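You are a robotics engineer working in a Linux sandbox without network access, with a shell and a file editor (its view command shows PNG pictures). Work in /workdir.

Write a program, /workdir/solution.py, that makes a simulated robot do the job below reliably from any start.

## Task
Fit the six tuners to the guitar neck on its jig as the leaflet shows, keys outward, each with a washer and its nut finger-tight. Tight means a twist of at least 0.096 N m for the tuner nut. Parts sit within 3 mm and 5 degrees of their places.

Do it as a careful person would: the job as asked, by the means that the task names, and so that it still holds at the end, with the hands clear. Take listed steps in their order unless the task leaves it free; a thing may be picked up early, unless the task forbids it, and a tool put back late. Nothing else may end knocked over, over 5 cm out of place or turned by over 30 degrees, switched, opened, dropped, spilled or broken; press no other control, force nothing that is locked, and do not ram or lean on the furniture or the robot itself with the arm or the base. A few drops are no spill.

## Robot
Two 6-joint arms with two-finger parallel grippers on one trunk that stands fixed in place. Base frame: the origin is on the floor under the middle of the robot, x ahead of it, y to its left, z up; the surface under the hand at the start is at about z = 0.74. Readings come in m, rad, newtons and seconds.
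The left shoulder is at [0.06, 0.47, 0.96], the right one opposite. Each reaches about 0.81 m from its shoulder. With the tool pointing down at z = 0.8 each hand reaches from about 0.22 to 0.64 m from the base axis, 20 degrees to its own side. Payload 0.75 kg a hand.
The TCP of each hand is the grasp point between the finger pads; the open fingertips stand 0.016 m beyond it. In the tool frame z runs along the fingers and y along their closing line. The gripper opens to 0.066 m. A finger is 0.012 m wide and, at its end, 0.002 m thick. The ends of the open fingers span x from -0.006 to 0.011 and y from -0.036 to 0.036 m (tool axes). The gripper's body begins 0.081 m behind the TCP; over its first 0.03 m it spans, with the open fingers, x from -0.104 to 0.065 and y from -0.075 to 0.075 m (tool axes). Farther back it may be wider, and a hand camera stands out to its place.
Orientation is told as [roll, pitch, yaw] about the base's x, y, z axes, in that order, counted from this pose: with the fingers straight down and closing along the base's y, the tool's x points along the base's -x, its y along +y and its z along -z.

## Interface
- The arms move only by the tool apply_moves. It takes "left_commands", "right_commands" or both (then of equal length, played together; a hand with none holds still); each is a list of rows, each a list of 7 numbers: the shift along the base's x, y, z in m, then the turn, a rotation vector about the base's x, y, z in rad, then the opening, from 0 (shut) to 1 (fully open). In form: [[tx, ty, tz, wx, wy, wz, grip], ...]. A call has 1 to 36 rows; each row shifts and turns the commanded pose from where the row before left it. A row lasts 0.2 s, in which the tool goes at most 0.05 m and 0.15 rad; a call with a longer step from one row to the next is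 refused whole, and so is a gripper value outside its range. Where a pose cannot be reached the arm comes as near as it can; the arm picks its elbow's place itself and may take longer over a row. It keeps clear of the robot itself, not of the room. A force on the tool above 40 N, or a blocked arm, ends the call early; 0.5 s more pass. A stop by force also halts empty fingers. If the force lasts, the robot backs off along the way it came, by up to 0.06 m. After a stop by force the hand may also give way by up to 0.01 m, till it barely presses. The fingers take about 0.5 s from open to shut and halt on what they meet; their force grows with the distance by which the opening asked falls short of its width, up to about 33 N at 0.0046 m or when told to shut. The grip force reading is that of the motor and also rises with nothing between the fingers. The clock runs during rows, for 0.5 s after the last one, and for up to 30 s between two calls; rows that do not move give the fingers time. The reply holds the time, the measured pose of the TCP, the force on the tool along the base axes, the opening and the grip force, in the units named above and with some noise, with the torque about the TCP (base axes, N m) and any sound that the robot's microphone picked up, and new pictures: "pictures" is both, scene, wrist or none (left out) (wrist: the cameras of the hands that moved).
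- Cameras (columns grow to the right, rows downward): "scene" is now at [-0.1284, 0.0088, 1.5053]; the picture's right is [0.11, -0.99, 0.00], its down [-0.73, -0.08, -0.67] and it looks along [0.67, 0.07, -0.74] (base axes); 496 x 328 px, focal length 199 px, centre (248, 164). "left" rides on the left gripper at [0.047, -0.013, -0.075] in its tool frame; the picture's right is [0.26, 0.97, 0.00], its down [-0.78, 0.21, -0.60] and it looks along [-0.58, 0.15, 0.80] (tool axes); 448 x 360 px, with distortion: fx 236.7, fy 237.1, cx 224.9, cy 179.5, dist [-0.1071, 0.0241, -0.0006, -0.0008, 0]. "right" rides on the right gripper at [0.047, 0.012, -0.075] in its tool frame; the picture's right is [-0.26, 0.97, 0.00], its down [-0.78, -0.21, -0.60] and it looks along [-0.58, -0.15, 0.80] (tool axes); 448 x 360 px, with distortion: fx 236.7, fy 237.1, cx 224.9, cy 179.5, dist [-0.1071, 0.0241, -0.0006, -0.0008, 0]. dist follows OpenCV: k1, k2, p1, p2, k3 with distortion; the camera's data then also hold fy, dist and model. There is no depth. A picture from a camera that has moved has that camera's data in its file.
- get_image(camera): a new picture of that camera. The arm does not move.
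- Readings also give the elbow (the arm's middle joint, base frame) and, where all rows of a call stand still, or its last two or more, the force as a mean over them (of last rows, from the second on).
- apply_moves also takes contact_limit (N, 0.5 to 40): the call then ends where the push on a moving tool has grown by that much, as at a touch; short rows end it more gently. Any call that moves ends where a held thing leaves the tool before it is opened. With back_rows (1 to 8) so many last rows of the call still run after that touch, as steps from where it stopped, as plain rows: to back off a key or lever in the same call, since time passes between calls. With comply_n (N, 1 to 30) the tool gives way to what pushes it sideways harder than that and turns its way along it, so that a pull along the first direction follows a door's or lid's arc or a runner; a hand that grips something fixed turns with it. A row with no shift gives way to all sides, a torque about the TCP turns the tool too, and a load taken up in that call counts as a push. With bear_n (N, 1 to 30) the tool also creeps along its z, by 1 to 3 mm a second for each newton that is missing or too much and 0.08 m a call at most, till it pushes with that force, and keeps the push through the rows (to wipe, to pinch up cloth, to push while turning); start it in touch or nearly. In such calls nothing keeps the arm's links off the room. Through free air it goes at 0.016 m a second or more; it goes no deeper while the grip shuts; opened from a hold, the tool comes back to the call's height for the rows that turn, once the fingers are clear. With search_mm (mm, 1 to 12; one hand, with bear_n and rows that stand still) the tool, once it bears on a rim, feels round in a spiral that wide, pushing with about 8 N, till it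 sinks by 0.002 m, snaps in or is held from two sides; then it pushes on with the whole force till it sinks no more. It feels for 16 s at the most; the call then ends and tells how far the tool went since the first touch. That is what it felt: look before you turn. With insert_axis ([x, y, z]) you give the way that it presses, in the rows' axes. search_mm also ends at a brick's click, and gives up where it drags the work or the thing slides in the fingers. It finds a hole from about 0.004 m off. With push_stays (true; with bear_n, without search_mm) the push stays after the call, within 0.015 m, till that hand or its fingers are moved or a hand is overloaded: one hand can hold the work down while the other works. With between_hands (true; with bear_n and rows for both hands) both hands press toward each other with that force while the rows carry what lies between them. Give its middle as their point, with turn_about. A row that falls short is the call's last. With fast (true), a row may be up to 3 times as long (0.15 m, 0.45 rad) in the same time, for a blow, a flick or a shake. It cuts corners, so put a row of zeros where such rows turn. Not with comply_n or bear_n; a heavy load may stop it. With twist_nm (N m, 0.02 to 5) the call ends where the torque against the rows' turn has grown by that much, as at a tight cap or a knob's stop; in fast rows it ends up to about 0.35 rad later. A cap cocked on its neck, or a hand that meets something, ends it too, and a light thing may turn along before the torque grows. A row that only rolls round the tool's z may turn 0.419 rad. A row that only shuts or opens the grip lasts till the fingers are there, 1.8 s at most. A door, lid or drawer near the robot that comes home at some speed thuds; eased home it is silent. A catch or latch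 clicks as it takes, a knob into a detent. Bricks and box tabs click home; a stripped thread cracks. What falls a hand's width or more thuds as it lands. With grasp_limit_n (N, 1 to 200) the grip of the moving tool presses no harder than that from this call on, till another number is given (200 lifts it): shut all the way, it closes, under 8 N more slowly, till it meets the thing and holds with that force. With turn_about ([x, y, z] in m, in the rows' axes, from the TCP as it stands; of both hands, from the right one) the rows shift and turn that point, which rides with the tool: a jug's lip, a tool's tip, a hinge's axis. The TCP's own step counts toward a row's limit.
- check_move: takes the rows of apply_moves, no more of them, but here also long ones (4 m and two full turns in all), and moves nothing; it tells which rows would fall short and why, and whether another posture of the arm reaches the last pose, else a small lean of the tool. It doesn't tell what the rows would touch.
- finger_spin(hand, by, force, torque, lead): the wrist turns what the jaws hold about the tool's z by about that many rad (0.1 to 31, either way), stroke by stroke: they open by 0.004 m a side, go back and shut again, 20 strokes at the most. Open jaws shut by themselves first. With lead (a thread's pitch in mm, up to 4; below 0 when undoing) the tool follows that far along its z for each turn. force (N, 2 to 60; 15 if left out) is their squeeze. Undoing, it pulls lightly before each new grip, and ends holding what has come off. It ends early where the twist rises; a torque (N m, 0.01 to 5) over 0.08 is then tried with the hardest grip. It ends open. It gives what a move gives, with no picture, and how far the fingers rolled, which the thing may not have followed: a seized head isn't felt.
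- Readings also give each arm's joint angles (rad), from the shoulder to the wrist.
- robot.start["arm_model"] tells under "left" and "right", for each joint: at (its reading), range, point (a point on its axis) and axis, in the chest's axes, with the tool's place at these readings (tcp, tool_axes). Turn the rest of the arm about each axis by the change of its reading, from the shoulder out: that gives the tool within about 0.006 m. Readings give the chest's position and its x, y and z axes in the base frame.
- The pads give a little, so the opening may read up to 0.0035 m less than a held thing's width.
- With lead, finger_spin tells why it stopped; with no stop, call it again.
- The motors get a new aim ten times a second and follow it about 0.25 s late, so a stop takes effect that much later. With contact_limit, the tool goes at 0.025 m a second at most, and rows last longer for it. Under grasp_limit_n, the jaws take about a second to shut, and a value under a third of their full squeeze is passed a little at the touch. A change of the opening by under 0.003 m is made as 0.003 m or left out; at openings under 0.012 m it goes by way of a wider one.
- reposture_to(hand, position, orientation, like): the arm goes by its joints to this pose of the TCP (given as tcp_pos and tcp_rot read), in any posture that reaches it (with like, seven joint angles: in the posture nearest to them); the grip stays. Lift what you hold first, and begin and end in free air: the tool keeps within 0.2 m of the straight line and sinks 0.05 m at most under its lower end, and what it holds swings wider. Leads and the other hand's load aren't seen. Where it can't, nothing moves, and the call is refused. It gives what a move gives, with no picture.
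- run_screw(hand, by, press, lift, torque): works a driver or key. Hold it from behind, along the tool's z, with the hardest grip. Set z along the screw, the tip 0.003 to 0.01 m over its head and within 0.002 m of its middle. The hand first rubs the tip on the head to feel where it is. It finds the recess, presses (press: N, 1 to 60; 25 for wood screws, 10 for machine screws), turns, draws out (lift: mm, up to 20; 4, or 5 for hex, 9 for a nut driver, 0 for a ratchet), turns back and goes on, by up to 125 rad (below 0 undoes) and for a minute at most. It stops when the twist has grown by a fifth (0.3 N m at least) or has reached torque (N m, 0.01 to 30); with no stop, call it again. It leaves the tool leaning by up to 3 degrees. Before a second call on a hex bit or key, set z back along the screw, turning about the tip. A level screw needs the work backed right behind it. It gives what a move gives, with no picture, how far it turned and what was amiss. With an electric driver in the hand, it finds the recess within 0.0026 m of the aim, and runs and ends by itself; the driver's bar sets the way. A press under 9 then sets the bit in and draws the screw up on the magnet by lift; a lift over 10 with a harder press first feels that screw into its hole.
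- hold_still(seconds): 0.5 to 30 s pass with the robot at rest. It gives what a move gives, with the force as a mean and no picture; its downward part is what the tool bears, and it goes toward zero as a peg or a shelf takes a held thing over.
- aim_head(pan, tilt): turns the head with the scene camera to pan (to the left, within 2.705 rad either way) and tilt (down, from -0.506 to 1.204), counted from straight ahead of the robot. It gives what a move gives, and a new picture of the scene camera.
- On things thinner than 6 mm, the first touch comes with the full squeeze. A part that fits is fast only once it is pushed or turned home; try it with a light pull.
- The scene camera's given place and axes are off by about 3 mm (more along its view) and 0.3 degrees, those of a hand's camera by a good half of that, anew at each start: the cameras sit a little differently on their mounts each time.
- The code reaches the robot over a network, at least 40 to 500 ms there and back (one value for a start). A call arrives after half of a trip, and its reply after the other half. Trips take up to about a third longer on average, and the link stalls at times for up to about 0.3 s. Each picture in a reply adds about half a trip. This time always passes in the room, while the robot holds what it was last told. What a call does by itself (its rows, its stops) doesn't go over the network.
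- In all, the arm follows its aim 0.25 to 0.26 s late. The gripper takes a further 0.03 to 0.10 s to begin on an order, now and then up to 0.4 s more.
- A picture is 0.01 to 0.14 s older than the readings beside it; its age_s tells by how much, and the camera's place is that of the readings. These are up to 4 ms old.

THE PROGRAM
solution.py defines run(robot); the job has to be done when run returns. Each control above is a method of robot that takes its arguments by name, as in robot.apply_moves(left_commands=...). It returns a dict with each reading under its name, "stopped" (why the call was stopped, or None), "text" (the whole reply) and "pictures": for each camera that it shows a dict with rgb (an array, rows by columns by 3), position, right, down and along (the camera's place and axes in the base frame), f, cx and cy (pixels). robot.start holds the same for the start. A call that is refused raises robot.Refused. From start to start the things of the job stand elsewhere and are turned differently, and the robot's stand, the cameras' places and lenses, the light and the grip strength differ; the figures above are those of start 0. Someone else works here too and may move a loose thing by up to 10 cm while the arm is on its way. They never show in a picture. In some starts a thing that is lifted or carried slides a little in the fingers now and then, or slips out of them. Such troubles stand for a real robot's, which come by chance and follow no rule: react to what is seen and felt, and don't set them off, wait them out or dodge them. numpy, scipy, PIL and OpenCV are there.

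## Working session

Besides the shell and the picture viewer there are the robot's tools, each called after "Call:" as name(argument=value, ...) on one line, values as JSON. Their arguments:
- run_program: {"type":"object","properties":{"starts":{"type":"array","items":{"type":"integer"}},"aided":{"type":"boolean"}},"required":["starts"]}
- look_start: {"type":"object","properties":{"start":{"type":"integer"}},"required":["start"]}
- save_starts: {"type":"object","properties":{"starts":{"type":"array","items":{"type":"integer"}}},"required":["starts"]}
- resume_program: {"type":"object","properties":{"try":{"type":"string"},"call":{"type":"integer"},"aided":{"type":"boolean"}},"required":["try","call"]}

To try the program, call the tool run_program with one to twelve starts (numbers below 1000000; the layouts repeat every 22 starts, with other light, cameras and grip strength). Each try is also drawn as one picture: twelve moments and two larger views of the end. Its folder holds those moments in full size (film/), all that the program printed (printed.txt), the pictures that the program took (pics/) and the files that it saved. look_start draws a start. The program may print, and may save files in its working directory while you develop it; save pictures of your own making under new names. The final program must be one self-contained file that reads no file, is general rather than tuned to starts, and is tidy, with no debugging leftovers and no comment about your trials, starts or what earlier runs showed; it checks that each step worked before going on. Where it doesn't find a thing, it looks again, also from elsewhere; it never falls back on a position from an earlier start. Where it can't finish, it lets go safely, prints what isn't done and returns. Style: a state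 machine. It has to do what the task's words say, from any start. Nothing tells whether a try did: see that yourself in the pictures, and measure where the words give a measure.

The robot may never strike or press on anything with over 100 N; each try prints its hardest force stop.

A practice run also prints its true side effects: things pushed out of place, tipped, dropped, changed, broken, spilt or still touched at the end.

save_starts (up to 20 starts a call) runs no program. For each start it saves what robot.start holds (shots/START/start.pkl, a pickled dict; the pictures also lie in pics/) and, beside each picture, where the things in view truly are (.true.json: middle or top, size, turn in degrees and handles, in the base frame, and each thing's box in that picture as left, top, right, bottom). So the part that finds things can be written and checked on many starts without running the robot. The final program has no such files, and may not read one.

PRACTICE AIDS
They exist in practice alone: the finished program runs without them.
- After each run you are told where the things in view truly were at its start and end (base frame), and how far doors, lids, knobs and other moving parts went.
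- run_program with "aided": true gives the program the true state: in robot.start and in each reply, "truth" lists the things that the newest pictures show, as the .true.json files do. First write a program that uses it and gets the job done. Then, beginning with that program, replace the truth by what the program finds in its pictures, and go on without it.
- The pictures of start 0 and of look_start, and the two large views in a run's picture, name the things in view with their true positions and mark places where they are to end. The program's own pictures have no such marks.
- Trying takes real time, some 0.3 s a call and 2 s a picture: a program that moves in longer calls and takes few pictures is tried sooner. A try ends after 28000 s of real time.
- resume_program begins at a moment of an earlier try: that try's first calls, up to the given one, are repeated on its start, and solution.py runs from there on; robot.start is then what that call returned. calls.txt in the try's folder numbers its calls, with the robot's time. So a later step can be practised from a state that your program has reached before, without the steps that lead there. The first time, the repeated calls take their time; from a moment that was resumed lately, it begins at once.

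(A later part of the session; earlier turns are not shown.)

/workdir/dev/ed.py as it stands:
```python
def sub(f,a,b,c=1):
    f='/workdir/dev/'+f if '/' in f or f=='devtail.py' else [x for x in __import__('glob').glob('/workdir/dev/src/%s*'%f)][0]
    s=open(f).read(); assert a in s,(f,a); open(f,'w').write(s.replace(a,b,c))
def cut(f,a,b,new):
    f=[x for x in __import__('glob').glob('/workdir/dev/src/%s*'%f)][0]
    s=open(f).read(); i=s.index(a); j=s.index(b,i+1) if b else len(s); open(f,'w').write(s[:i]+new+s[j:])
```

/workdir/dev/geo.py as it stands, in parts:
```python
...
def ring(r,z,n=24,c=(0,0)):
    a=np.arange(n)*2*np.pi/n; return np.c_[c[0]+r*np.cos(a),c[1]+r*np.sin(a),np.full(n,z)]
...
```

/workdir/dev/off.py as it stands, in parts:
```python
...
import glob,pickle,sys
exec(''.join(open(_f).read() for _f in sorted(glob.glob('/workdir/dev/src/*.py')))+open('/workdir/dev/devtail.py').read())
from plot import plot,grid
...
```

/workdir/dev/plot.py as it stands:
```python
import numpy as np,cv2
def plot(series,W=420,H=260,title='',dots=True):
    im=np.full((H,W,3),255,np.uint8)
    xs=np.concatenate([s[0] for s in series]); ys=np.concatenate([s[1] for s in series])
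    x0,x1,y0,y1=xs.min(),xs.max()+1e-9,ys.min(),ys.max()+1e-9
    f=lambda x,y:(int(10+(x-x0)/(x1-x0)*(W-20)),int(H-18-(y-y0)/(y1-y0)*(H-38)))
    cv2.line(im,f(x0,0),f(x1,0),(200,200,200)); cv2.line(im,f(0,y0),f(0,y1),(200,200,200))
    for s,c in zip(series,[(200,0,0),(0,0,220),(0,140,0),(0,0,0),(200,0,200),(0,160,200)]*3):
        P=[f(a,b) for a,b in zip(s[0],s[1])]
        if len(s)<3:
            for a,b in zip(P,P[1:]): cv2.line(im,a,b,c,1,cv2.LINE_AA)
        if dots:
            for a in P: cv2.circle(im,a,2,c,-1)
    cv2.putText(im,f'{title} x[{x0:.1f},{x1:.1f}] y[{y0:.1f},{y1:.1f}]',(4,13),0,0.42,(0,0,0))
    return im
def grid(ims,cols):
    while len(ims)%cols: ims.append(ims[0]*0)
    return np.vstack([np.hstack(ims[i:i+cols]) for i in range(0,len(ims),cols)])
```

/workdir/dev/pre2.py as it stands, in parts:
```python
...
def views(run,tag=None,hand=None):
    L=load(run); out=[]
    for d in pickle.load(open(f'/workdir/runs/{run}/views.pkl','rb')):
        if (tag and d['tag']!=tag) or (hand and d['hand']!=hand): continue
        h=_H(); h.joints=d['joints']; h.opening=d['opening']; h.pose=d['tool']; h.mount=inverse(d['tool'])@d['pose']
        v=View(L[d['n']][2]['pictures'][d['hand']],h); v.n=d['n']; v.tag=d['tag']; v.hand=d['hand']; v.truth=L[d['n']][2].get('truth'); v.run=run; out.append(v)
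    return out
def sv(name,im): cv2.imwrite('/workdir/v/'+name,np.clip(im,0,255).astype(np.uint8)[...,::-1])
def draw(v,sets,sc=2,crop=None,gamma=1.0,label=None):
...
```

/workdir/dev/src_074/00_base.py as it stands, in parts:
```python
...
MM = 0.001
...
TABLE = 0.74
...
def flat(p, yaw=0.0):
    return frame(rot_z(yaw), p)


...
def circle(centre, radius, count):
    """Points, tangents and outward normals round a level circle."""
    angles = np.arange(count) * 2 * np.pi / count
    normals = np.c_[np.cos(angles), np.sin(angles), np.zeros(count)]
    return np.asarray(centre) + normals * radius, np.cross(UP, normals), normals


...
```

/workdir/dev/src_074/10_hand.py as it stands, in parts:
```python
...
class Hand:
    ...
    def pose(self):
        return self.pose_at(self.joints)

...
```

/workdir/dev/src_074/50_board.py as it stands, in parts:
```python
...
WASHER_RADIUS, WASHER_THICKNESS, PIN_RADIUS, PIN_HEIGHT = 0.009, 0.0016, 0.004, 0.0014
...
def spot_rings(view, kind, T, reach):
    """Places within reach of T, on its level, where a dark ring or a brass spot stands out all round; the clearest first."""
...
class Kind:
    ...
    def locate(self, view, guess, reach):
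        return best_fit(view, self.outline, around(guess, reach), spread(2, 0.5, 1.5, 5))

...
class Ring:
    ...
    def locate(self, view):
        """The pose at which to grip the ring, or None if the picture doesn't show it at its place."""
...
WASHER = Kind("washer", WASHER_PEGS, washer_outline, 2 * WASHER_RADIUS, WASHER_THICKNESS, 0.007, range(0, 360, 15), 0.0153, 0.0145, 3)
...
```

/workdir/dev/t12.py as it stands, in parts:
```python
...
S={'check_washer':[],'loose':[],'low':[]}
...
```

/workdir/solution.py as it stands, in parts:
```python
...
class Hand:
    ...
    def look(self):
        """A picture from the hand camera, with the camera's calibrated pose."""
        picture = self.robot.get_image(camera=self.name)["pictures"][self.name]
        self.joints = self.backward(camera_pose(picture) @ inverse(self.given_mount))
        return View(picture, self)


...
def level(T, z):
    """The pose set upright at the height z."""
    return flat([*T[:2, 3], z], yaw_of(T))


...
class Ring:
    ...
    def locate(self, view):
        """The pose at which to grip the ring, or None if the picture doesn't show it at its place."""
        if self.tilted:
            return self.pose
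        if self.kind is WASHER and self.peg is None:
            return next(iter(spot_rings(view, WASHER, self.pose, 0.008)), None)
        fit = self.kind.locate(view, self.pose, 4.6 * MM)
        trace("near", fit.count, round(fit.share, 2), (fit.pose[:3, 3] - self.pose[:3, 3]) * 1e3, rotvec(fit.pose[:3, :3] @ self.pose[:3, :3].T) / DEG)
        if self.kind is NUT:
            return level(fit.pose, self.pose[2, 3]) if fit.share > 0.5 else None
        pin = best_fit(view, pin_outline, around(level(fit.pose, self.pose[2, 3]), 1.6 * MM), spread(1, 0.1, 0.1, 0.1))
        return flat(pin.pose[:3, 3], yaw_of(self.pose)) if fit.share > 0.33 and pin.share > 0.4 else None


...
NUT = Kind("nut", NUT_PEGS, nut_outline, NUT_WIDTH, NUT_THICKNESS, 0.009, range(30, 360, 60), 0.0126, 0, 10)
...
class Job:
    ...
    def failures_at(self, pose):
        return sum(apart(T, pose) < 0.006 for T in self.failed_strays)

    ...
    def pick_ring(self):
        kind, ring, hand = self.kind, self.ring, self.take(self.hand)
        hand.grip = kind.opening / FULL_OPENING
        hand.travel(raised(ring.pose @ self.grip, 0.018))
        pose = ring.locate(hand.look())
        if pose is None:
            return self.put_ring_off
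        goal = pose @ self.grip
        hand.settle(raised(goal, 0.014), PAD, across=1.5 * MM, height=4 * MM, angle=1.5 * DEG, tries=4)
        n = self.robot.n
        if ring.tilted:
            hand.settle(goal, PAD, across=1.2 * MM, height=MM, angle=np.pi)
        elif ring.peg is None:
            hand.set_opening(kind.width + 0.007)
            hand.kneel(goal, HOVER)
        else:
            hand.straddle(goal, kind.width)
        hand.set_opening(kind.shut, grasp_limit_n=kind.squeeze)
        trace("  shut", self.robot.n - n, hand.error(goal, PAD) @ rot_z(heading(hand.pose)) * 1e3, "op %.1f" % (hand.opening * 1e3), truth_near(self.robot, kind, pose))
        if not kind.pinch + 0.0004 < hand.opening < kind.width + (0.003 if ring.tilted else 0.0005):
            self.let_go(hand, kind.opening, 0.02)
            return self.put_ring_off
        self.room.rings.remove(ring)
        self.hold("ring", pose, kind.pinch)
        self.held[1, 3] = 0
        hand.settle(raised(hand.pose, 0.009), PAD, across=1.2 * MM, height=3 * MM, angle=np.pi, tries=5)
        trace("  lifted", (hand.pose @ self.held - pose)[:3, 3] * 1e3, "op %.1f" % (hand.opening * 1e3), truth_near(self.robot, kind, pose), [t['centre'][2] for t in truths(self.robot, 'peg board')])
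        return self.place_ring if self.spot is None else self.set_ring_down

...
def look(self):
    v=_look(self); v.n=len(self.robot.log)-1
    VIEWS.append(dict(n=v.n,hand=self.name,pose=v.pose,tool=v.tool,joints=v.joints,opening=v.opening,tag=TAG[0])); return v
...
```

```bash
cd /workdir/dev; cat > ab4.py <<'E'
from pre2 import *
V=views('071_start140')[:0]+views('074_start167')
vs=[v for v in V if v.tag=='pick_ring' and v.n>683][:2]+[v for v in V if v.n==694]+[v for v in views('074_start175') if v.tag=='pick_ring' and v.n>703][:1]
ims=[]
for v in vs:
    T=flat([0.362,-0.002,TABLE+WASHER_THICKNESS]) if '167' in v.run else flat([0.318,0.0645,TABLE+WASHER_THICKNESS])
    f=WASHER.locate(v,T,4.6*MM)
    print(v.n,[S[:2,3]*1e3 for S in spot_rings(v,WASHER,T,0.008)],f.count,f.share,f.pose[:3,3]*1e3)
    h=v.hidden.copy(); v.rgb[h>0]*=[1,0.5,0.5]
    ims.append(draw(v,[circle(T[:3,3],0.012,16)[0]],4,crop=(T[:3,3],50),gamma=0.6))
sv('a.png',np.hstack(ims))
E
python3 ab4.py
```

```text
687 [] 52 0.8524590163934426 [362.8   -1.64 741.75]
698 [] 45 0.7377049180327869 [362.91  -1.77 741.69]
694 [array([362. ,  -1.5])] 50 0.819672131147541 [361.89  -1.43 741.57]
706 [array([318.5,  62.5])] 58 0.9508196721311475 [318.64  62.37 741.38]
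```

View /workdir/v/a.png

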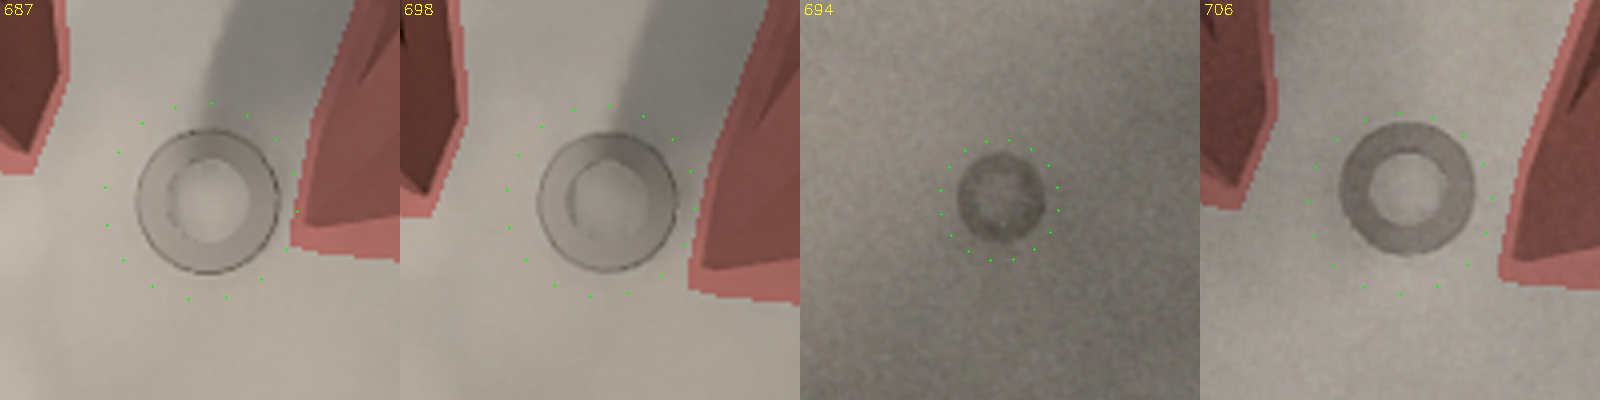

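```bash
cd /workdir/dev; cat > p.py <<'E'
from ed import *
sub('50','''        if self.kind is WASHER and self.peg is None:
            return next(iter(spot_rings(view, WASHER, self.pose, 0.008)), None)
        fit = self.kind.locate(view, self.pose, 4.6 * MM)
''','''        if self.kind is WASHER and self.peg is None and (spots := spot_rings(view, WASHER, self.pose, 0.008)):
            return spots[0]
        fit = self.kind.locate(view, self.pose, 4.6 * MM)
''')
sub('50','''        if self.kind is NUT:
            return level(fit.pose, self.pose[2, 3]) if fit.share > 0.5 else None
''','''        if self.kind is NUT or self.peg is None:
            return level(fit.pose, self.pose[2, 3]) if fit.share > 0.5 else None
''')
sub('74','''        pose = ring.locate(hand.look())
        if pose is None:
            return self.put_ring_off
''','''        pose = ring.locate(hand.look())
        if pose is None and ring.peg is None and self.failures_at(ring.pose):
            pose = ring.pose  # it has just been seen again from above
        if pose is None:
            return self.put_ring_off
''')
E
python3 p.py; cat > final.py <<'E'
import ast,glob,re
text='\n'.join(open(f).read().strip('\n')+'\n' for f in sorted(glob.glob('/workdir/dev/src/*.py')))
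tree=ast.parse(text); drop=set()
for node in ast.walk(tree):
    if isinstance(node,ast.Expr) and isinstance(node.value,ast.Call) and getattr(node.value.func,'id','')=='trace':
        drop|=set(range(node.lineno,node.end_lineno+1))
lines=[l for i,l in enumerate(text.split('\n'),1) if i not in drop and l.strip()!='n = self.robot.n']
text='\n'.join(lines)
text=re.sub(r'\n+(# -{60,})',r'\n\n\n\1',text)
text=re.sub(r'\n+(    # -{50,})',r'\n\n\1',text)
text=re.sub(r'\n+\n((?:def|class) )',r'\n\n\n\1',text)
text=re.sub(r'(# -{60,}[^\n]*(?:\n#[^\n]*)*)\n\n\n',r'\1\n\n',text)
open('/workdir/solution.py','w').write(text.strip('\n')+'\n')
tree=ast.parse(text)
loads={n.id for n in ast.walk(tree) if isinstance(n,ast.Name) and isinstance(n.ctx,ast.Load)}
attrs={n.attr for n in ast.walk(tree) if isinstance(n,ast.Attribute) and isinstance(n.ctx,ast.Load)}
stored=set()
for n in ast.walk(tree):
    if isinstance(n,ast.FunctionDef):
        L={m.id for m in ast.walk(n) if isinstance(m,ast.Name) and isinstance(m.ctx,ast.Load)}
        S={m.id for m in ast.walk(n) if isinstance(m,ast.Name) and isinstance(m.ctx,ast.Store)}|{a.arg for a in n.args.args}
        if S-L-{'_','self'}: print('unused local',n.name,S-L-{'_','self'})
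        if n.name not in loads|attrs and not n.name.startswith('__'): print('unused def',n.name)
    if isinstance(n,ast.Name) and isinstance(n.ctx,ast.Store): stored.add(n.id)
    if isinstance(n,(ast.FunctionDef,ast.ClassDef)): stored.add(n.name)
    if isinstance(n,ast.arg): stored.add(n.arg)
    if isinstance(n,ast.alias): stored.add((n.asname or n.name)); 
    if isinstance(n,ast.alias) and (n.asname or n.name) not in loads: print('unused import',n.name)
    if isinstance(n,ast.ExceptHandler) and n.name: stored.add(n.name)
    if isinstance(n,ast.Attribute) and isinstance(n.ctx,ast.Store) and n.attr not in attrs: print('unused attr',n.attr)
for n in tree.body:
    if isinstance(n,ast.Assign):
        for m in ast.walk(n):
            if isinstance(m,ast.Name) and isinstance(m.ctx,ast.Store) and m.id not in loads: print('unused global',m.id)
import builtins
print('undefined',loads-stored-set(dir(builtins)))
print(len(text.split('\n')),'lines; longest',sorted(map(len,text.split('\n')))[-5:],[w for w in ('trace','truth','robot.n\n','open(') if w in text])
E
python3 final.py
```

```text
unused def run
unused local calibrate_arms {'misfit', 'share'}
unused local plan_strokes {'cost'}
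unused attr reply
unused global _
undefined set()
2494 lines; longest [141, 142, 143, 149, 150] []
```

```bash
cd /workdir; grep -n "misfit\|\.reply\|return .*share\|^_\|, _ = " solution.py | cut -c1-170; sed -n 1,480p solution.py
```

```text
315:        self.reply = reply
741:    rough, _ = PLATE_PATTERN.search(view, is_red(view) * 100.0, guess, 0.05, np.arange(-10, 11, 2.5))
760:    return inverse(fit.pose) @ hand.given_mount, fit.share
881:    return fit.share > 0.45 and find_post(view, seat, MM)[1] > 0.25
1007:    rough, _ = HOLES_PATTERN.search(view, view.red, guess, reach, np.arange(-turn, turn + 1, 3))
1048:    rough, _ = BOARD_PATTERN.search(view, view.blue, guess, reach, np.arange(-36, 37, 3))
1104:    return anywhere if anywhere.share > 0.85 else fit(around(flat(foot + UP * max(top, TIGHT_NUT_TOP), yaw), 1.6 * MM))
1118:    return fit.share > 0.6 and norm(fit.pose[:3, 3] - foot - UP * WASHER_TOP) < tolerance
1123:    return fit.share > 0.52 or washer_shown(view, foot) < 0.62
1232:            return level(fit.pose, self.pose[2, 3]) if fit.share > 0.5 else None
1234:        return flat(pin.pose[:3, 3], yaw_of(self.pose)) if fit.share > 0.33 and pin.share > 0.4 else None
1315:TUNER_LEANS, TUNER_AZIMUTHS, _ = np.vstack([lattice([0, 12, 22, 30, 38, 45, -12, -24, -36, -44], range(0, 360, 10), [0]),
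1510:        self.room.plate, misfit = calibrate(sightings, self.room.plate)
"""Fit six tuners, washers and nuts to a guitar neck on its jig."""

from collections import Counter
from contextlib import suppress
from itertools import islice

import cv2
import numpy as np
from scipy.ndimage import map_coordinates
from scipy.optimize import least_squares, linear_sum_assignment
from scipy.spatial import ConvexHull
from scipy.spatial.transform import Rotation

MM = 0.001
DEG = np.pi / 180
UP = np.array([0.0, 0.0, 1.0])
TABLE = 0.74


class Trouble(Exception):
    """A step could not be carried out."""


class Lost(Trouble):
    """The part is no longer between the fingers."""


# ---------------------------------------------------------------- geometry

def norm(v, axis=None):
    return np.linalg.norm(v, axis=axis)


def unit(v):
    return v / np.maximum(np.linalg.norm(v, axis=-1, keepdims=True), 1e-12)


def wrap(angle, period=2 * np.pi):
    return (angle + period / 2) % period - period / 2


def rot_z(a):
    c, s = np.cos(a), np.sin(a)
    return np.array([[c, -s, 0], [s, c, 0], [0, 0, 1.0]])


def rot_y(a):
    c, s = np.cos(a), np.sin(a)
    return np.array([[c, 0, s], [0, 1.0, 0], [-s, 0, c]])


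def rot(vector):
    return cv2.Rodrigues(np.asarray(vector, float))[0]


def rotvec(matrix):
    return Rotation.from_matrix(matrix).as_rotvec()


def frame(R=np.eye(3), p=(0, 0, 0)):
    T = np.eye(4)
    T[:3, :3], T[:3, 3] = R, p
    return T


def flat(p, yaw=0.0):
    return frame(rot_z(yaw), p)


def inverse(T):
    return frame(T[:3, :3].T, -T[:3, :3].T @ T[:3, 3])


def place(T, points):
    return np.asarray(points, float) @ T[:3, :3].T + T[:3, 3]


def moved(T, shift):
    T = T.copy()
    T[..., :3, 3] += shift
    return T


def raised(T, height):
    return moved(T, UP * height)


def turned(T, R, about):
    return frame(R @ T[:3, :3], about + R @ (T[:3, 3] - about))


def yaw_of(T):
    return np.arctan2(T[1, 0], T[0, 0])


def heading(T):
    """A tool pose's yaw, whatever its lean."""
    return np.arctan2(-T[0, 1], T[1, 1])


def tilt_of(T):
    return np.arccos(np.clip(T[2, 2], -1, 1))


def angle_between(A, B):
    return norm(rotvec(A[:3, :3] @ B[:3, :3].T))


def between(start, goal, step=0.02):
    """Poses along the straight line from start to goal, the start left out."""
    shift, turn = goal[:3, 3] - start[:3, 3], rotvec(goal[:3, :3] @ start[:3, :3].T)
    count = int(max(norm(shift) / step, norm(turn) / 0.1) + 0.99)
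    return [frame(rot(turn * k) @ start[:3, :3], start[:3, 3] + shift * k) for k in np.arange(1, count + 1) / max(count, 1)]


def attitude(yaw, lean):
    """Tool axes; a positive lean turns the hand camera towards looking straight down."""
    return rot_z(yaw) @ rot_y(np.pi + lean)


def tool_at(point, R, held=(0, 0, 0)):
    """The tool pose with axes R that puts the tool-frame point `held` at `point`."""
    return frame(R, np.asarray(point) - R @ np.asarray(held, float))


def rectangle(x0, x1, y0, y1):
    return np.array([[x0, y0], [x1, y0], [x1, y1], [x0, y1]])


def circle(centre, radius, count):
    """Points, tangents and outward normals round a level circle."""
    angles = np.arange(count) * 2 * np.pi / count
    normals = np.c_[np.cos(angles), np.sin(angles), np.zeros(count)]
    return np.asarray(centre) + normals * radius, np.cross(UP, normals), normals


def polygon(corners, z, spacing, trim=0.12):
    """Points, tangents and outward normals along an anticlockwise polygon at the level z."""
    corners = np.c_[np.asarray(corners, float), np.full(len(corners), z)]
    points, tangents = [], []
    for a, b in zip(corners, np.roll(corners, -1, 0)):
        ks = np.linspace(trim, 1 - trim, max(int(norm(b - a) / spacing), 2))[:, None]
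        points.append(a + (b - a) * ks)
        tangents.append(np.tile(unit(b - a), (len(ks), 1)))
    tangents = np.vstack(tangents)
    return np.vstack(points), tangents, np.cross(tangents, UP)


def joined(parts):
    return [np.vstack(column) for column in zip(*parts)]


def prism(corners, z0, z1):
    return np.array([[x, y, z] for x, y in np.asarray(corners)[:, :2] for z in (z0, z1)])


def cylinder(radius, z0, z1):
    return prism(circle((0, 0, 0), radius, 12)[0], z0, z1)


def lattice(xs, ys, zs):
    return np.stack(np.meshgrid(xs, ys, zs, indexing="ij"), -1).reshape(-1, 3)


def steps(low, high, step):
    return np.linspace(low, high, int(np.ceil((high - low) / step)) + 1)


# ---------------------------------------------------------------- the gripper's shape (tool frame)

TIP_X, TIP_Z = (-0.0025, 0.0094), 0.0152
PAD = np.array([0.0034, 0, 0.0092])
FULL_OPENING, FULL_GRIP = 0.066, 200
HAND_BODY = [prism(rectangle(-0.035, 0.035, -0.080, 0.080), -0.2, -0.060),
             prism(rectangle(0.030, 0.067, -0.040, 0.040), -0.105, -0.075),
             prism(rectangle(-0.110, -0.030, -0.040, 0.040), -0.145, -0.092)]


def tips_at(point, yaw, lean):
    """The tool pose with the pads either side of the upright through the point, and the fingers' lowest corner level with it."""
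    return tool_at(point + UP * 0.006 * (np.cos(lean) + abs(np.sin(lean))), attitude(yaw, lean), PAD)


def tips_on(point, yaw, lean):
    """The tool pose with the lowest half millimetre of the fingertips either side of the point."""
    inset = min(0.0006 / max(abs(np.tan(lean)), 1e-3), 0.006) * (-1 if lean < 0 else 1)
    return tool_at(point + rot_z(yaw)[:, 0] * inset, attitude(yaw, lean), [TIP_X[int(lean < 0)], 0, TIP_Z])


def finger_hull(side, opening):
    half = opening / 2
    corners = []
    for back, low, high, thick in ((0, 0, 0, 0.003), (0.02, -0.0072, 0.0035, 0.0115), (0.045, -0.0165, 0.011, 0.024),
                                   (0.066, -0.0245, 0.019, 0.045)):
        corners += [[x, side * (half + y), TIP_Z - back]
                    for x in (TIP_X[0] + low, TIP_X[1] + high) for y in (0.109 * back, thick)]
    return np.array(corners)


class Shape:
    """The gripper at one opening, as convex solids."""

    def __init__(self, opening):
        solids = [finger_hull(-1, opening), finger_hull(1, opening), *HAND_BODY]
        self.corners = np.vstack(solids)
        self.faces = [np.unique(ConvexHull(solid).equations.round(6), axis=0) for solid in solids]

    def lowest(self, T):
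        return place(T, self.corners)[:, 2].min()

    def clearance(self, T, points):
        """The least gap to the table and to the given points; negative where they overlap."""
        local = place(inverse(T), points)
        local = local[(np.abs(local - [-0.02, 0, -0.09]) < [0.105, 0.095, 0.125]).all(1)]
        gaps = [(local @ faces[:, :3].T + faces[:, 3]).max(1).min(initial=0.015) for faces in self.faces]
        return min(self.lowest(T) - TABLE, *gaps)


OPEN_HAND = Shape(FULL_OPENING)
HAND_CORE = np.array([[0, 0, -0.2], [0, 0, -0.14], [0, 0, -0.04], [0, 0, 0], [0, -0.055, -0.09], [0, 0.055, -0.09],
                      [-0.075, 0, -0.12], [0.04, 0, -0.09]])


def crowding(poses, others):
    """How far a gripper at any of the poses comes into the room that the other gripper needs at any of its own."""
    ours, theirs = (np.vstack([place(T, HAND_CORE) for T in way]) for way in (poses, others))
    return max(0.125 - norm(ours[:, None] - theirs, 2).min(), 0)


# ---------------------------------------------------------------- arms

UPPER_ARM, FOREARM, WRIST_TO_TCP = 0.30594, 0.300, 0.1997
CREEP = 0.07
STIFFNESS = np.array([43, 265, 227, 10.4, 37.1, 10.4])
STAND_FRONT, STAND_TOP = 0.167, 0.824
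LEAFLET_SIZE, LEAFLET_SLOPE = (0.21, 0.265), 0.45
CLEAR_LEVEL = TABLE + 0.075


class Hand:
    """One arm: its kinematics, its calibration and moves that allow for joint friction.

    `joints` are the angles as the motors read them; poses are true ones, with the calibration
    applied. `slack` is how far each joint's aim is ahead of the joint.
    """

    def __init__(self, robot, name):
        self.robot, self.name = robot, name
        start = robot.start
        self.shoulder = np.add(start["arm_model"][name]["point"][1], start["chest position"])
        self.offsets, self.shift, self.tip = np.zeros(6), np.zeros(3), np.zeros(3)
        self.slack = np.zeros(6)
        self.grip = 1.0
        self.leaflet = None
        self.note(start)
        self.given_mount = inverse(self.forward(self.joints)) @ camera_pose(start["pictures"][name])
        self.mount = self.given_mount

    def forward(self, q):
        upper = rot_z(q[0]) @ rot_y(q[1])
        fore = upper @ rot_y(q[2])
        R = fore @ rot_z(q[3]) @ rot_y(q[4]) @ rot_z(q[5])
        return frame(R, self.shoulder + UPPER_ARM * upper[:, 2] + FOREARM * fore[:, 2] + WRIST_TO_TCP * R[:, 2])

    def backward(self, T):
        """The joint angles for a pose, or for each of a stack of poses."""
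        x, y, z = np.moveaxis(T[..., :3, 3] - WRIST_TO_TCP * T[..., :3, 2] - self.shoulder, -1, 0)
        elbow = np.arccos(np.clip((x * x + y * y + z * z - UPPER_ARM ** 2 - FOREARM ** 2) / (2 * UPPER_ARM * FOREARM), -1, 1))
        waist = np.arctan2(y, x)
        lift = np.arctan2(np.hypot(x, y), z) - np.arctan2(FOREARM * np.sin(elbow), UPPER_ARM + FOREARM * np.cos(elbow))
        fore = Rotation.from_euler("ZY", np.stack([waist, lift + elbow], -1).reshape(-1, 2)).inv().as_matrix()
        M = fore.reshape(T[..., :3, :3].shape) @ T[..., :3, :3]
        return np.stack([waist, lift, elbow, np.arctan2(M[..., 1, 2], M[..., 0, 2]), np.arccos(np.clip(M[..., 2, 2], -1, 1)),
                         np.arctan2(M[..., 2, 1], -M[..., 2, 0])], -1)

    def jacobian(self, q):
        upper = rot_z(q[0]) @ rot_y(q[1])
        fore = upper @ rot_y(q[2])
        T = self.forward(q)
        elbow = self.shoulder + UPPER_ARM * upper[:, 2]
        wrist = elbow + FOREARM * fore[:, 2]
        axes = np.array([UP, upper[:, 1], upper[:, 1], fore[:, 2], (fore @ rot_z(q[3]))[:, 1], T[:3, 2]])
        arms = T[:3, 3] - np.array([self.shoulder, self.shoulder, elbow, wrist, wrist, wrist])
        return np.vstack([np.cross(axes, arms).T, axes.T])

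    def pose_at(self, q):
        return moved(self.forward(q + self.offsets), self.shift) @ flat(self.tip)

    def joints_for(self, T):
        return self.backward(moved(T @ flat(-self.tip), -self.shift)) - self.offsets

    @property
    def pose(self):
        return self.pose_at(self.joints)

    def margin(self, T):
        """How far (roughly in rad) a pose, or each of a stack, lies inside the arm's range."""
        waist, lift, elbow, twist, bend, roll = np.moveaxis(self.joints_for(T), -1, 0)
        span = UPPER_ARM * np.sin(lift) + FOREARM * np.sin(lift + elbow)
        return np.min([elbow - 0.42, (1.4 - lift) * 2, (span - 0.2) * 8, 2.95 - np.abs(roll), 1.9 - np.abs(twist),
                       bend - 0.24, 2.05 - bend, 1.0 - waist * np.sign(self.shoulder[1])], axis=0)

    def friction(self, q):
        return np.array([6.3, 6.0 + 9.5 * np.sin(max(q[1], 0)), 8.3, 2.2, 2.2, 5.2]) * 0.001

    def aim_for(self, q, slack):
        """The commanded pose that holds the joints at q against gravity."""
        span = UPPER_ARM * np.sin(q[1]) + FOREARM * np.sin(q[1] + q[2])
        return self.forward(q + slack + [0, -0.045 * span, 0, 0, 0, 0])

    def note(self, reply):
        R = Rotation.from_euler("xyz", reply[self.name + "_tcp_rot"]).as_matrix() @ rot_y(np.pi)
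        self.joints = self.backward(frame(R, reply[self.name + "_tcp_pos"]))
        self.opening = reply[self.name + "_opening"]
        self.reply = reply
        return reply

    def send(self, rows, **options):
        rows = np.array(rows, float)
        rows[:, :6] = np.diff(np.round(np.cumsum(rows[:, :6], 0), 4), axis=0, prepend=0)
        for first in range(0, len(rows), 36):
            chunk = rows[first:first + 36].tolist()
            reply = self.note(self.robot.apply_moves(**{self.name + "_commands": chunk}, **options))
            if reply["stopped"]:
                self.slack = np.zeros(6)
                if "left the tool" in reply["stopped"]:
                    raise Lost("a part slipped out of the fingers")
                if "torque grew" not in reply["stopped"]:
                    raise Trouble("the hand met something")
                break
        return reply

    def rows_through(self, poses, pace=1.0, since=None):
        """Rows that take the tool through the poses, with each joint's friction taken up ahead.

        While something holds the tool back, the rows must go on from the pose last asked for, `since`.
        """
        q, rows = self.joints if since is None else self.joints_for(since), []
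        aim = self.aim_for(q, self.slack)
        for T in poses:
            target = self.joints_for(T)
            limit = self.friction(target) * 0.9
            self.slack = np.clip(self.slack + 6 * (target - q), -limit, limit)
            new = self.aim_for(target, self.slack)
            shift, turn = new[:3, 3] - aim[:3, 3], rotvec(new[:3, :3] @ aim[:3, :3].T)
            parts = int(max(norm(shift) / (0.045 * pace), norm(turn) / (0.145 * pace))) + 1
            rows += [[*shift / parts, *turn / parts, self.grip]] * parts
            q, aim = target, new
        return rows

    def follow(self, poses, pace=1.0, since=None, **options):
        return self.send(self.rows_through(poses, pace, since), **options)

    def go(self, goal, step=0.02, **options):
        """Go to the goal in a straight line."""
        return self.follow(between(self.pose, goal, step) or [goal], **options)

    def allows(self, T):
        """Whether the robot would let the tool go from here to the pose."""
        aim, new = self.aim_for(self.joints, self.slack), self.aim_for(self.joints_for(T), 0)
        row = [*(new - aim)[:3, 3], *rotvec(new[:3, :3] @ aim[:3, :3].T), self.grip]
        return "short" not in self.robot.check_move(**{self.name + "_commands": [np.round(row, 4).tolist()]})["text"]

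    def swing(self, start, goal):
        """Poses from start to goal: the wrist goes straight and the hand's joints turn evenly."""
        a, b = self.joints_for(start), self.joints_for(goal)
        wrists = [T[:3, 3] - WRIST_TO_TCP * T[:3, 2] for T in (start, goal)]
        count = int(max(norm(goal[:3, 3] - start[:3, 3]) / 0.035, (norm((b - a)[3:]) + abs(b[0] - a[0])) / 0.125)) + 1
        poses = []
        for k in np.arange(1, count + 1) / count:
            T = self.pose_at(a + (b - a) * k)
            T[:3, 3] = wrists[0] + (wrists[1] - wrists[0]) * k + WRIST_TO_TCP * T[:3, 2]
            T[2, 3] = start[2, 3] + (goal[2, 3] - start[2, 3]) * k
            poses.append(T)
        return poses

    def keep_off(self, T, height):
        """The pose lifted over the height and over the robot's stand, and drawn back from the leaflet."""
        T = raised(T, max(height - OPEN_HAND.lowest(T), 0))
        if self.leaflet is not None:
            x, y, z = place(inverse(self.leaflet) @ T, OPEN_HAND.corners).T
            depth = (x - LEAFLET_SLOPE * z + 0.02)[(np.abs(y) < LEAFLET_SIZE[0] + 0.03) & (z < LEAFLET_SIZE[1] + 0.03)]
            T = moved(T, -self.leaflet[:3, 0] * depth.max(initial=0))
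        x, _, z = place(T, OPEN_HAND.corners).T
        return raised(T, (STAND_TOP + 0.02 - z[x < STAND_FRONT + 0.02]).max(initial=0))

    def travel(self, goal, height=CLEAR_LEVEL, **options):
        """Rise until the gripper is over the height, cross over and come down on the goal."""
        here = self.pose
        top, over = self.keep_off(here, height), self.keep_off(goal, height)
        poses = between(here, top) + [self.keep_off(T, height) for T in self.swing(top, over)] + between(over, goal, 0.012)
        return self.follow(poses, **options)

    def point_jacobian(self, held):
        J = self.jacobian(self.joints)
        return J[:3] + np.cross(J[3:].T, self.pose[:3, :3] @ held).T

    def give(self, held):
        """The matrix that turns a force on the tool-frame point into how far the soft joints let it yield."""
        J = self.point_jacobian(held)
        return J / STIFFNESS @ J.T

    def nudge(self, shift, held):
        """One small straight step, sized so that the tool-frame point `held` moves by `shift` in spite of friction."""
        q, to_point = self.joints, self.point_jacobian(held)
        to_joints, limit = np.linalg.inv(self.jacobian(q))[:, :3], self.friction(q) * 0.92

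        def motion(step):
            lead = self.slack + to_joints @ step
            return lead - np.clip(lead, -limit, limit) * (1 - CREEP)

        step = np.array(shift, float)
        for _ in range(80):
            step += 0.6 * (shift - to_point @ motion(step))
        step = np.round(step * min(1, 0.03 / max(norm(step), 1e-9)), 4)
        lead, expected = self.slack + to_joints @ step, motion(step)
        self.send([[*step, 0, 0, 0, self.grip]])
        self.slack = np.clip(lead - 0.65 * expected - 0.35 * (self.joints - q), -limit, limit)

    def lead(self, shift, held, way):
        """Aim so far beyond the tool-frame point, on top of what friction takes when it goes its way."""
        q, to_joints = self.joints, np.linalg.inv(self.jacobian(self.joints))[:, :3]
        friction = self.friction(q) * 0.92 * np.clip(to_joints @ way * 10, -1, 1)
        step = np.round(shift + self.point_jacobian(held) @ (friction - self.slack), 4)
        parts = int(norm(step) / 0.012) + 1
        self.send([[*step / parts, 0, 0, 0, self.grip]] * parts)
        self.slack = self.slack + to_joints @ step - (self.joints - q)

    def press(self, force, held, way):
        """Going its way, the tool-frame point is to push on what it meets with about this force."""
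        self.lead(self.give(held) @ force, held, way)

    def touch_down(self, goal, held, beyond):
        """Sink over the goal until the tool-frame point will go no lower, or is so far beyond it; gives the height left."""
        stalls = 0
        for _ in range(25):
            error = self.error(goal, held)
            if stalls >= (2 if error[2] > -0.0025 else 4) or error[2] > beyond:
                break
            self.lead(np.r_[0.6 * error[:2], -0.003 - 0.002 * stalls], held, -UP)
            stalls = stalls + 1 if self.error(goal, held)[2] - error[2] < MM else 0
        return -self.error(goal, held)[2]

    def ease(self):
        """Stop pushing, so that the arm won't spring away when it lets go."""
        self.lead(np.zeros(3), PAD, np.zeros(3))

    def error(self, goal, held):
        return place(goal, held) - place(self.pose, held)

    def settle(self, goal, held=(0, 0, 0), across=0.4 * MM, height=0.8 * MM, angle=0.7 * DEG, tries=14):
        """Bring the tool-frame point `held` to where the goal pose has it."""
        for _ in range(3):
            if angle_between(goal, self.pose) > angle:
                self.go(goal)
        for _ in range(tries):
            e = self.error(goal, held)
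            if norm(e[:2]) < across and abs(e[2]) < height:
                return True
            if abs(e[2]) < height / 2:
                e[2] = 0
            self.nudge(e * 0.9, held)
        return False

    def kneel(self, goal, gap):
        """Rest the fingertips lightly on the surface that lies about so far under the goal, allowing for their skid."""
        aim = goal
        for _ in range(5):
            self.settle(aim, PAD, across=0.7 * MM, height=1.5 * MM, angle=np.pi, tries=8)
            self.touch_down(raised(aim, -gap), PAD, 0.005)
            self.press(-UP * 0.4, PAD, -UP)
            error = self.error(raised(goal, -gap), PAD)
            if (np.abs(error @ rot_z(heading(goal))) < [1.5 * MM, 2.5 * MM, 2.5 * MM]).all():
                break
            aim = moved(goal, np.clip((aim - goal)[:3, 3] + 0.6 * error, -0.004, 0.004) * [1, 1, 0])

    def straddle(self, goal, width):
        """Settle with the jaws narrowed round a part. Moving them shakes the joints, so the place is checked after that."""
        for k in range(8):
            self.settle(goal, PAD, across=0.5 * MM, height=0.7 * MM, angle=1.5 * DEG if k == 0 else np.pi, tries=8)
```

```bash
cd /workdir/dev; sed -n 58,102p src/30_fingers_plate.py; cat src/80_recover.py src/90_run.py; grep -n "pace" src/*.py | cut -c1-140
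```

```text
    """The middle of the leaflet's lower edge, with x pointing to its back."""
    return LEAFLET_PATTERN.search(scene, scene.blue, level(moved(plate, [0.17, 0.2, 0]), TABLE), np.array([0.11, 0.2]),
                                  np.arange(-25, 26, 2))


def fit_mount(hand, views):
    """The camera's place on the hand, from where the fingers show in its pictures."""
    view = views[0]
    view.rgb = np.sort([v.rgb for v in views], axis=0)[-2]
    view.hidden[:] = 0
    view.pose = hand.given_mount
    tries = [Fit(view, finger_outline, flat(shift), spread(6, 6, 0.15, 0.15), (12, 9, 6, 4, 2.5, 1.5))
             for shift in np.vstack([np.zeros(3), np.eye(3), -np.eye(3)]) * 0.003]
    fit = max(tries, key=lambda f: f.count)
    return inverse(fit.pose) @ hand.given_mount, fit.share


def calibrate(sightings, plate):
    """Solve for each arm's joint offsets and for the plate's pose.

    sightings: for each hand a list of (joints, the plate's pose in the camera frame).
    """
    hands = list(sightings)
    mounts = [hand.mount for hand in hands]
    prior = np.r_[[0.008, 0.008, 2 * DEG], np.tile(np.r_[[0.03, 0.015, 0.015, 0.08, 0.04, 0.04], [0.002] * 3,
                                                         [0.3 * MM] * 3, [0.2 * DEG] * 3], len(hands))]

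    def apply(x):
        for hand, mount, own in zip(hands, mounts, x[3:].reshape(len(hands), -1)):
            hand.offsets, hand.shift, hand.tip = own[:6], own[6:9], own[9:12]
            hand.mount = turned(mount, rot(own[12:]), np.array([0, 0, TIP_Z]))
        return moved(plate, [x[0], x[1], 0]) @ flat((0, 0, 0), x[2])

    def misses(x):
        T, out = apply(x), []
        for hand in hands:
            for joints, seen in sightings[hand]:
                S = hand.pose_at(joints) @ hand.mount @ seen
                out += [(S[:3, 3] - T[:3, 3]) / (0.4 * MM), rotvec(S[:3, :3] @ T[:3, :3].T) / (0.15 * DEG)]
        return np.concatenate(out + [x / prior])

    solution = least_squares(misses, np.zeros(len(prior)), x_scale=prior, loss="soft_l1", f_scale=2)
    return apply(solution.x), np.sqrt(np.mean(solution.fun ** 2))


    # ------------------------------------------------------------ when a step fails

    def set_cargo_down(self):
        return {"tuner": self.withdraw_tuner, "neck": self.set_neck_down, "ring": self.withdraw_ring}[self.cargo]

    def still_held(self):
        return self.cargo and not isinstance(self.trouble, Lost) and self.hand.opening > self.least_opening

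    def free_hands(self):
        for hand in self.hands:
            if hand.pose[2, 3] < CLEAR_LEVEL + 0.02 or self.cargo:
                self.let_go(hand, max(hand.opening + 0.012, 0.03), 0.04)

    def recover(self):
        """Set down what is still held; or else get the hands clear and look for what fell."""
        cargo = self.cargo
        if self.still_held() and not self.failed_state.endswith("_down"):
            return self.set_cargo_down
        if cargo == "neck":
            self.room.neck, self.room.tuners_checked = level(self.hand.pose @ self.held, TABLE + HEAD_THICKNESS), False
        self.free_hands()
        return self.search_tuners if cargo == "tuner" else self.next_step

    def give_up(self):
        room = self.room
        print(f"Not finished: {self.trouble}. Still to be done: {6 - len(room.seated)} tuners into their pockets, "
              f"{'' if room.neck_on else 'the neck onto them, '}{6 - len(room.washers)} washers, {6 - len(room.tight)} nuts.")
        state = self.set_cargo_down
        while self.still_held() and state != self.recover:
            state = self.step(state)
        self.free_hands()
        return self.finish


def run(robot):
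    job = Job(robot)
    state = job.find_things
    while state:
        state = job.step(state)
src/00_base.py:142:        ks = np.linspace(trim, 1 - trim, max(int(norm(b - a) / spacing), 2))[:, None]
src/00_base.py:166:    return np.linspace(low, high, int(np.ceil((high - low) / step)) + 1)
src/10_hand.py:104:    def rows_through(self, poses, pace=1.0, since=None):
src/10_hand.py:117:            parts = int(max(norm(shift) / (0.045 * pace), norm(turn) / (0.145 * pace))) + 1
src/10_hand.py:122:    def follow(self, poses, pace=1.0, since=None, **options):
src/10_hand.py:123:        return self.send(self.rows_through(poses, pace, since), **options)
src/30_fingers_plate.py:4:    back, across = np.linspace(0.002, 0.04, 14), np.linspace(0.2, 0.8, 7)
src/50_board.py:73:    points = np.vstack([hull + k * sides for k in np.linspace(0.15, 0.85, 6)])
src/76_nuts.py:49:        return [self.stroke_pose(start + (end - start) * k, np.interp(k, np.linspace(0, 1, len(lifts)), lifts))
```

```bash
cd /workdir/dev; cat ed.py; grep -n "share\|misfit" src/30* src/70* | head -30; grep -n "cost" src/76* | head; grep -n "self.reply\|\.reply" src/*.py src/* 2>/dev/null | sort -u | head; grep -n "pace" src/* | head; grep -n "TUNER_LEANS" src/*
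```

```text
def sub(f,a,b,c=1):
    f='/workdir/dev/'+f if '/' in f or f=='devtail.py' else [x for x in __import__('glob').glob('/workdir/dev/src/%s*'%f)][0]
    s=open(f).read(); assert a in s,(f,a); open(f,'w').write(s.replace(a,b,c))
def cut(f,a,b,new):
    f=[x for x in __import__('glob').glob('/workdir/dev/src/%s*'%f)][0]
    s=open(f).read(); i=s.index(a); j=s.index(b,i+1) if b else len(s); open(f,'w').write(s[:i]+new+s[j:])
src/30_fingers_plate.py:72:    return inverse(fit.pose) @ hand.given_mount, fit.share
src/70_job.py:140:            trace("relocate", round(fit.share, 2), (fit.pose[:3, 3] - guess[:3, 3]) * 1e3, wrap(yaw_of(fit.pose) - yaw_of(guess)) / DEG)
src/70_job.py:141:            if fit.share > 0.5 and apart(fit.pose, guess) < 0.035:
src/70_job.py:143:            if fit.share > 0.5:
src/70_job.py:202:                if fit.share > 0.5:
src/70_job.py:204:            hand.mount, share = fit_mount(hand, views)
src/70_job.py:205:            trace(hand.name, len(sightings[hand]), "fingers", share)
src/70_job.py:206:        self.room.plate, misfit = calibrate(sightings, self.room.plate)
src/70_job.py:207:        trace("plate", self.room.plate[:3, 3] * 1e3, yaw_of(self.room.plate) / DEG, misfit)
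4:        """(cost, hand, lean, lowest yaw, span) for each way of swinging the open jaws round the nut."""
16:                        cost = 1 / flats + lean ** 2 + 0.05 / (0.03 + worst.max())
17:                        plans.append((cost, hand, lean, yaws[worst.argmax()], flats * FLAT + 10 * DEG))
29:        cost, self.hand, self.lean, self.yaw, self.span = min(plans, key=lambda plan: plan[0])
30:        trace("strokes", self.hand.name, "lean", self.lean / DEG, "from", self.yaw / DEG, "span", self.span / DEG, "cost %.2f" % cost, self.stroke_opening)
src/10_hand.py:86:        self.reply = reply
src/72_neck.py:18:        trace("  neck", round(fit.share, 2), (fit.pose[:3, 3] - self.room.plate[:3, 3] - UP * NECK_SEAT) * 1e3, rotvec(fit.pose[:3, :3] @ self.room.plate[:3, :3].T) / DEG, "vs guess", (fit.pose[:3, 3] - guess[:3, 3]) * 1e3, "op %.1f" % (self.left.opening * 1e3), self.left.reply["left_ft_force"])
src/76_nuts.py:127:        trace("     turned %.0f" % ((start - self.phase) / DEG), hand.error(path[0], PAD) * 1e3, "op %.1f" % (hand.opening * 1e3), hand.reply[hand.name + "_moment"][2], [(t['centre'][2], t['yaw']) for t in truths(self.robot, 'tuner nut') if norm(t['centre'][:2] - self.foot[:2]) < 0.02], "RESISTED" if twisted or prised else "", "trial" if trial else "", "TW" if twisted else "", "SLIP" if slipped else "")
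src/00_base.py:142:        ks = np.linspace(trim, 1 - trim, max(int(norm(b - a) / spacing), 2))[:, None]
src/00_base.py:166:    return np.linspace(low, high, int(np.ceil((high - low) / step)) + 1)
src/10_hand.py:104:    def rows_through(self, poses, pace=1.0, since=None):
src/10_hand.py:117:            parts = int(max(norm(shift) / (0.045 * pace), norm(turn) / (0.145 * pace))) + 1
src/10_hand.py:122:    def follow(self, poses, pace=1.0, since=None, **options):
src/10_hand.py:123:        return self.send(self.rows_through(poses, pace, since), **options)
src/30_fingers_plate.py:4:    back, across = np.linspace(0.002, 0.04, 14), np.linspace(0.2, 0.8, 7)
src/50_board.py:73:    points = np.vstack([hull + k * sides for k in np.linspace(0.15, 0.85, 6)])
src/76_nuts.py:49:        return [self.stroke_pose(start + (end - start) * k, np.interp(k, np.linspace(0, 1, len(lifts)), lifts))
src/70_job.py:7:TUNER_LEANS, TUNER_AZIMUTHS, _ = np.vstack([lattice([0, 12, 22, 30, 38, 45, -12, -24, -36, -44], range(0, 360, 10), [0]),
src/70_job.py:10:                                PINCH + UP * (0 if lean > -40 else 0.003)) for lean, azimuth in zip(TUNER_LEANS, TUNER_AZIMUTHS)])
src/70_job.py:11:CARRYING_COST = 0.6 * (TUNER_LEANS / 45) ** 2
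src/70_job.py:12:SEATING_COST = (CARRYING_COST + np.where(TUNER_LEANS < -24, np.inf, 1.2 * (TUNER_LEANS / 45) ** 2)
src/71_tuners.py:59:        trace("plan", self.hand.name, self.tuner[:2, 3] * 1e3, "lean", TUNER_LEANS[grip] if grips is TUNER_GRIPS else "-", "az", TUNER_AZIMUTHS[grip] if grips is TUNER_GRIPS else grip, "cost", round(costs.min(), 2), "seat", self.seat, "spot", None if self.spot is None else self.spot[:2, 3] * 1e3)
```

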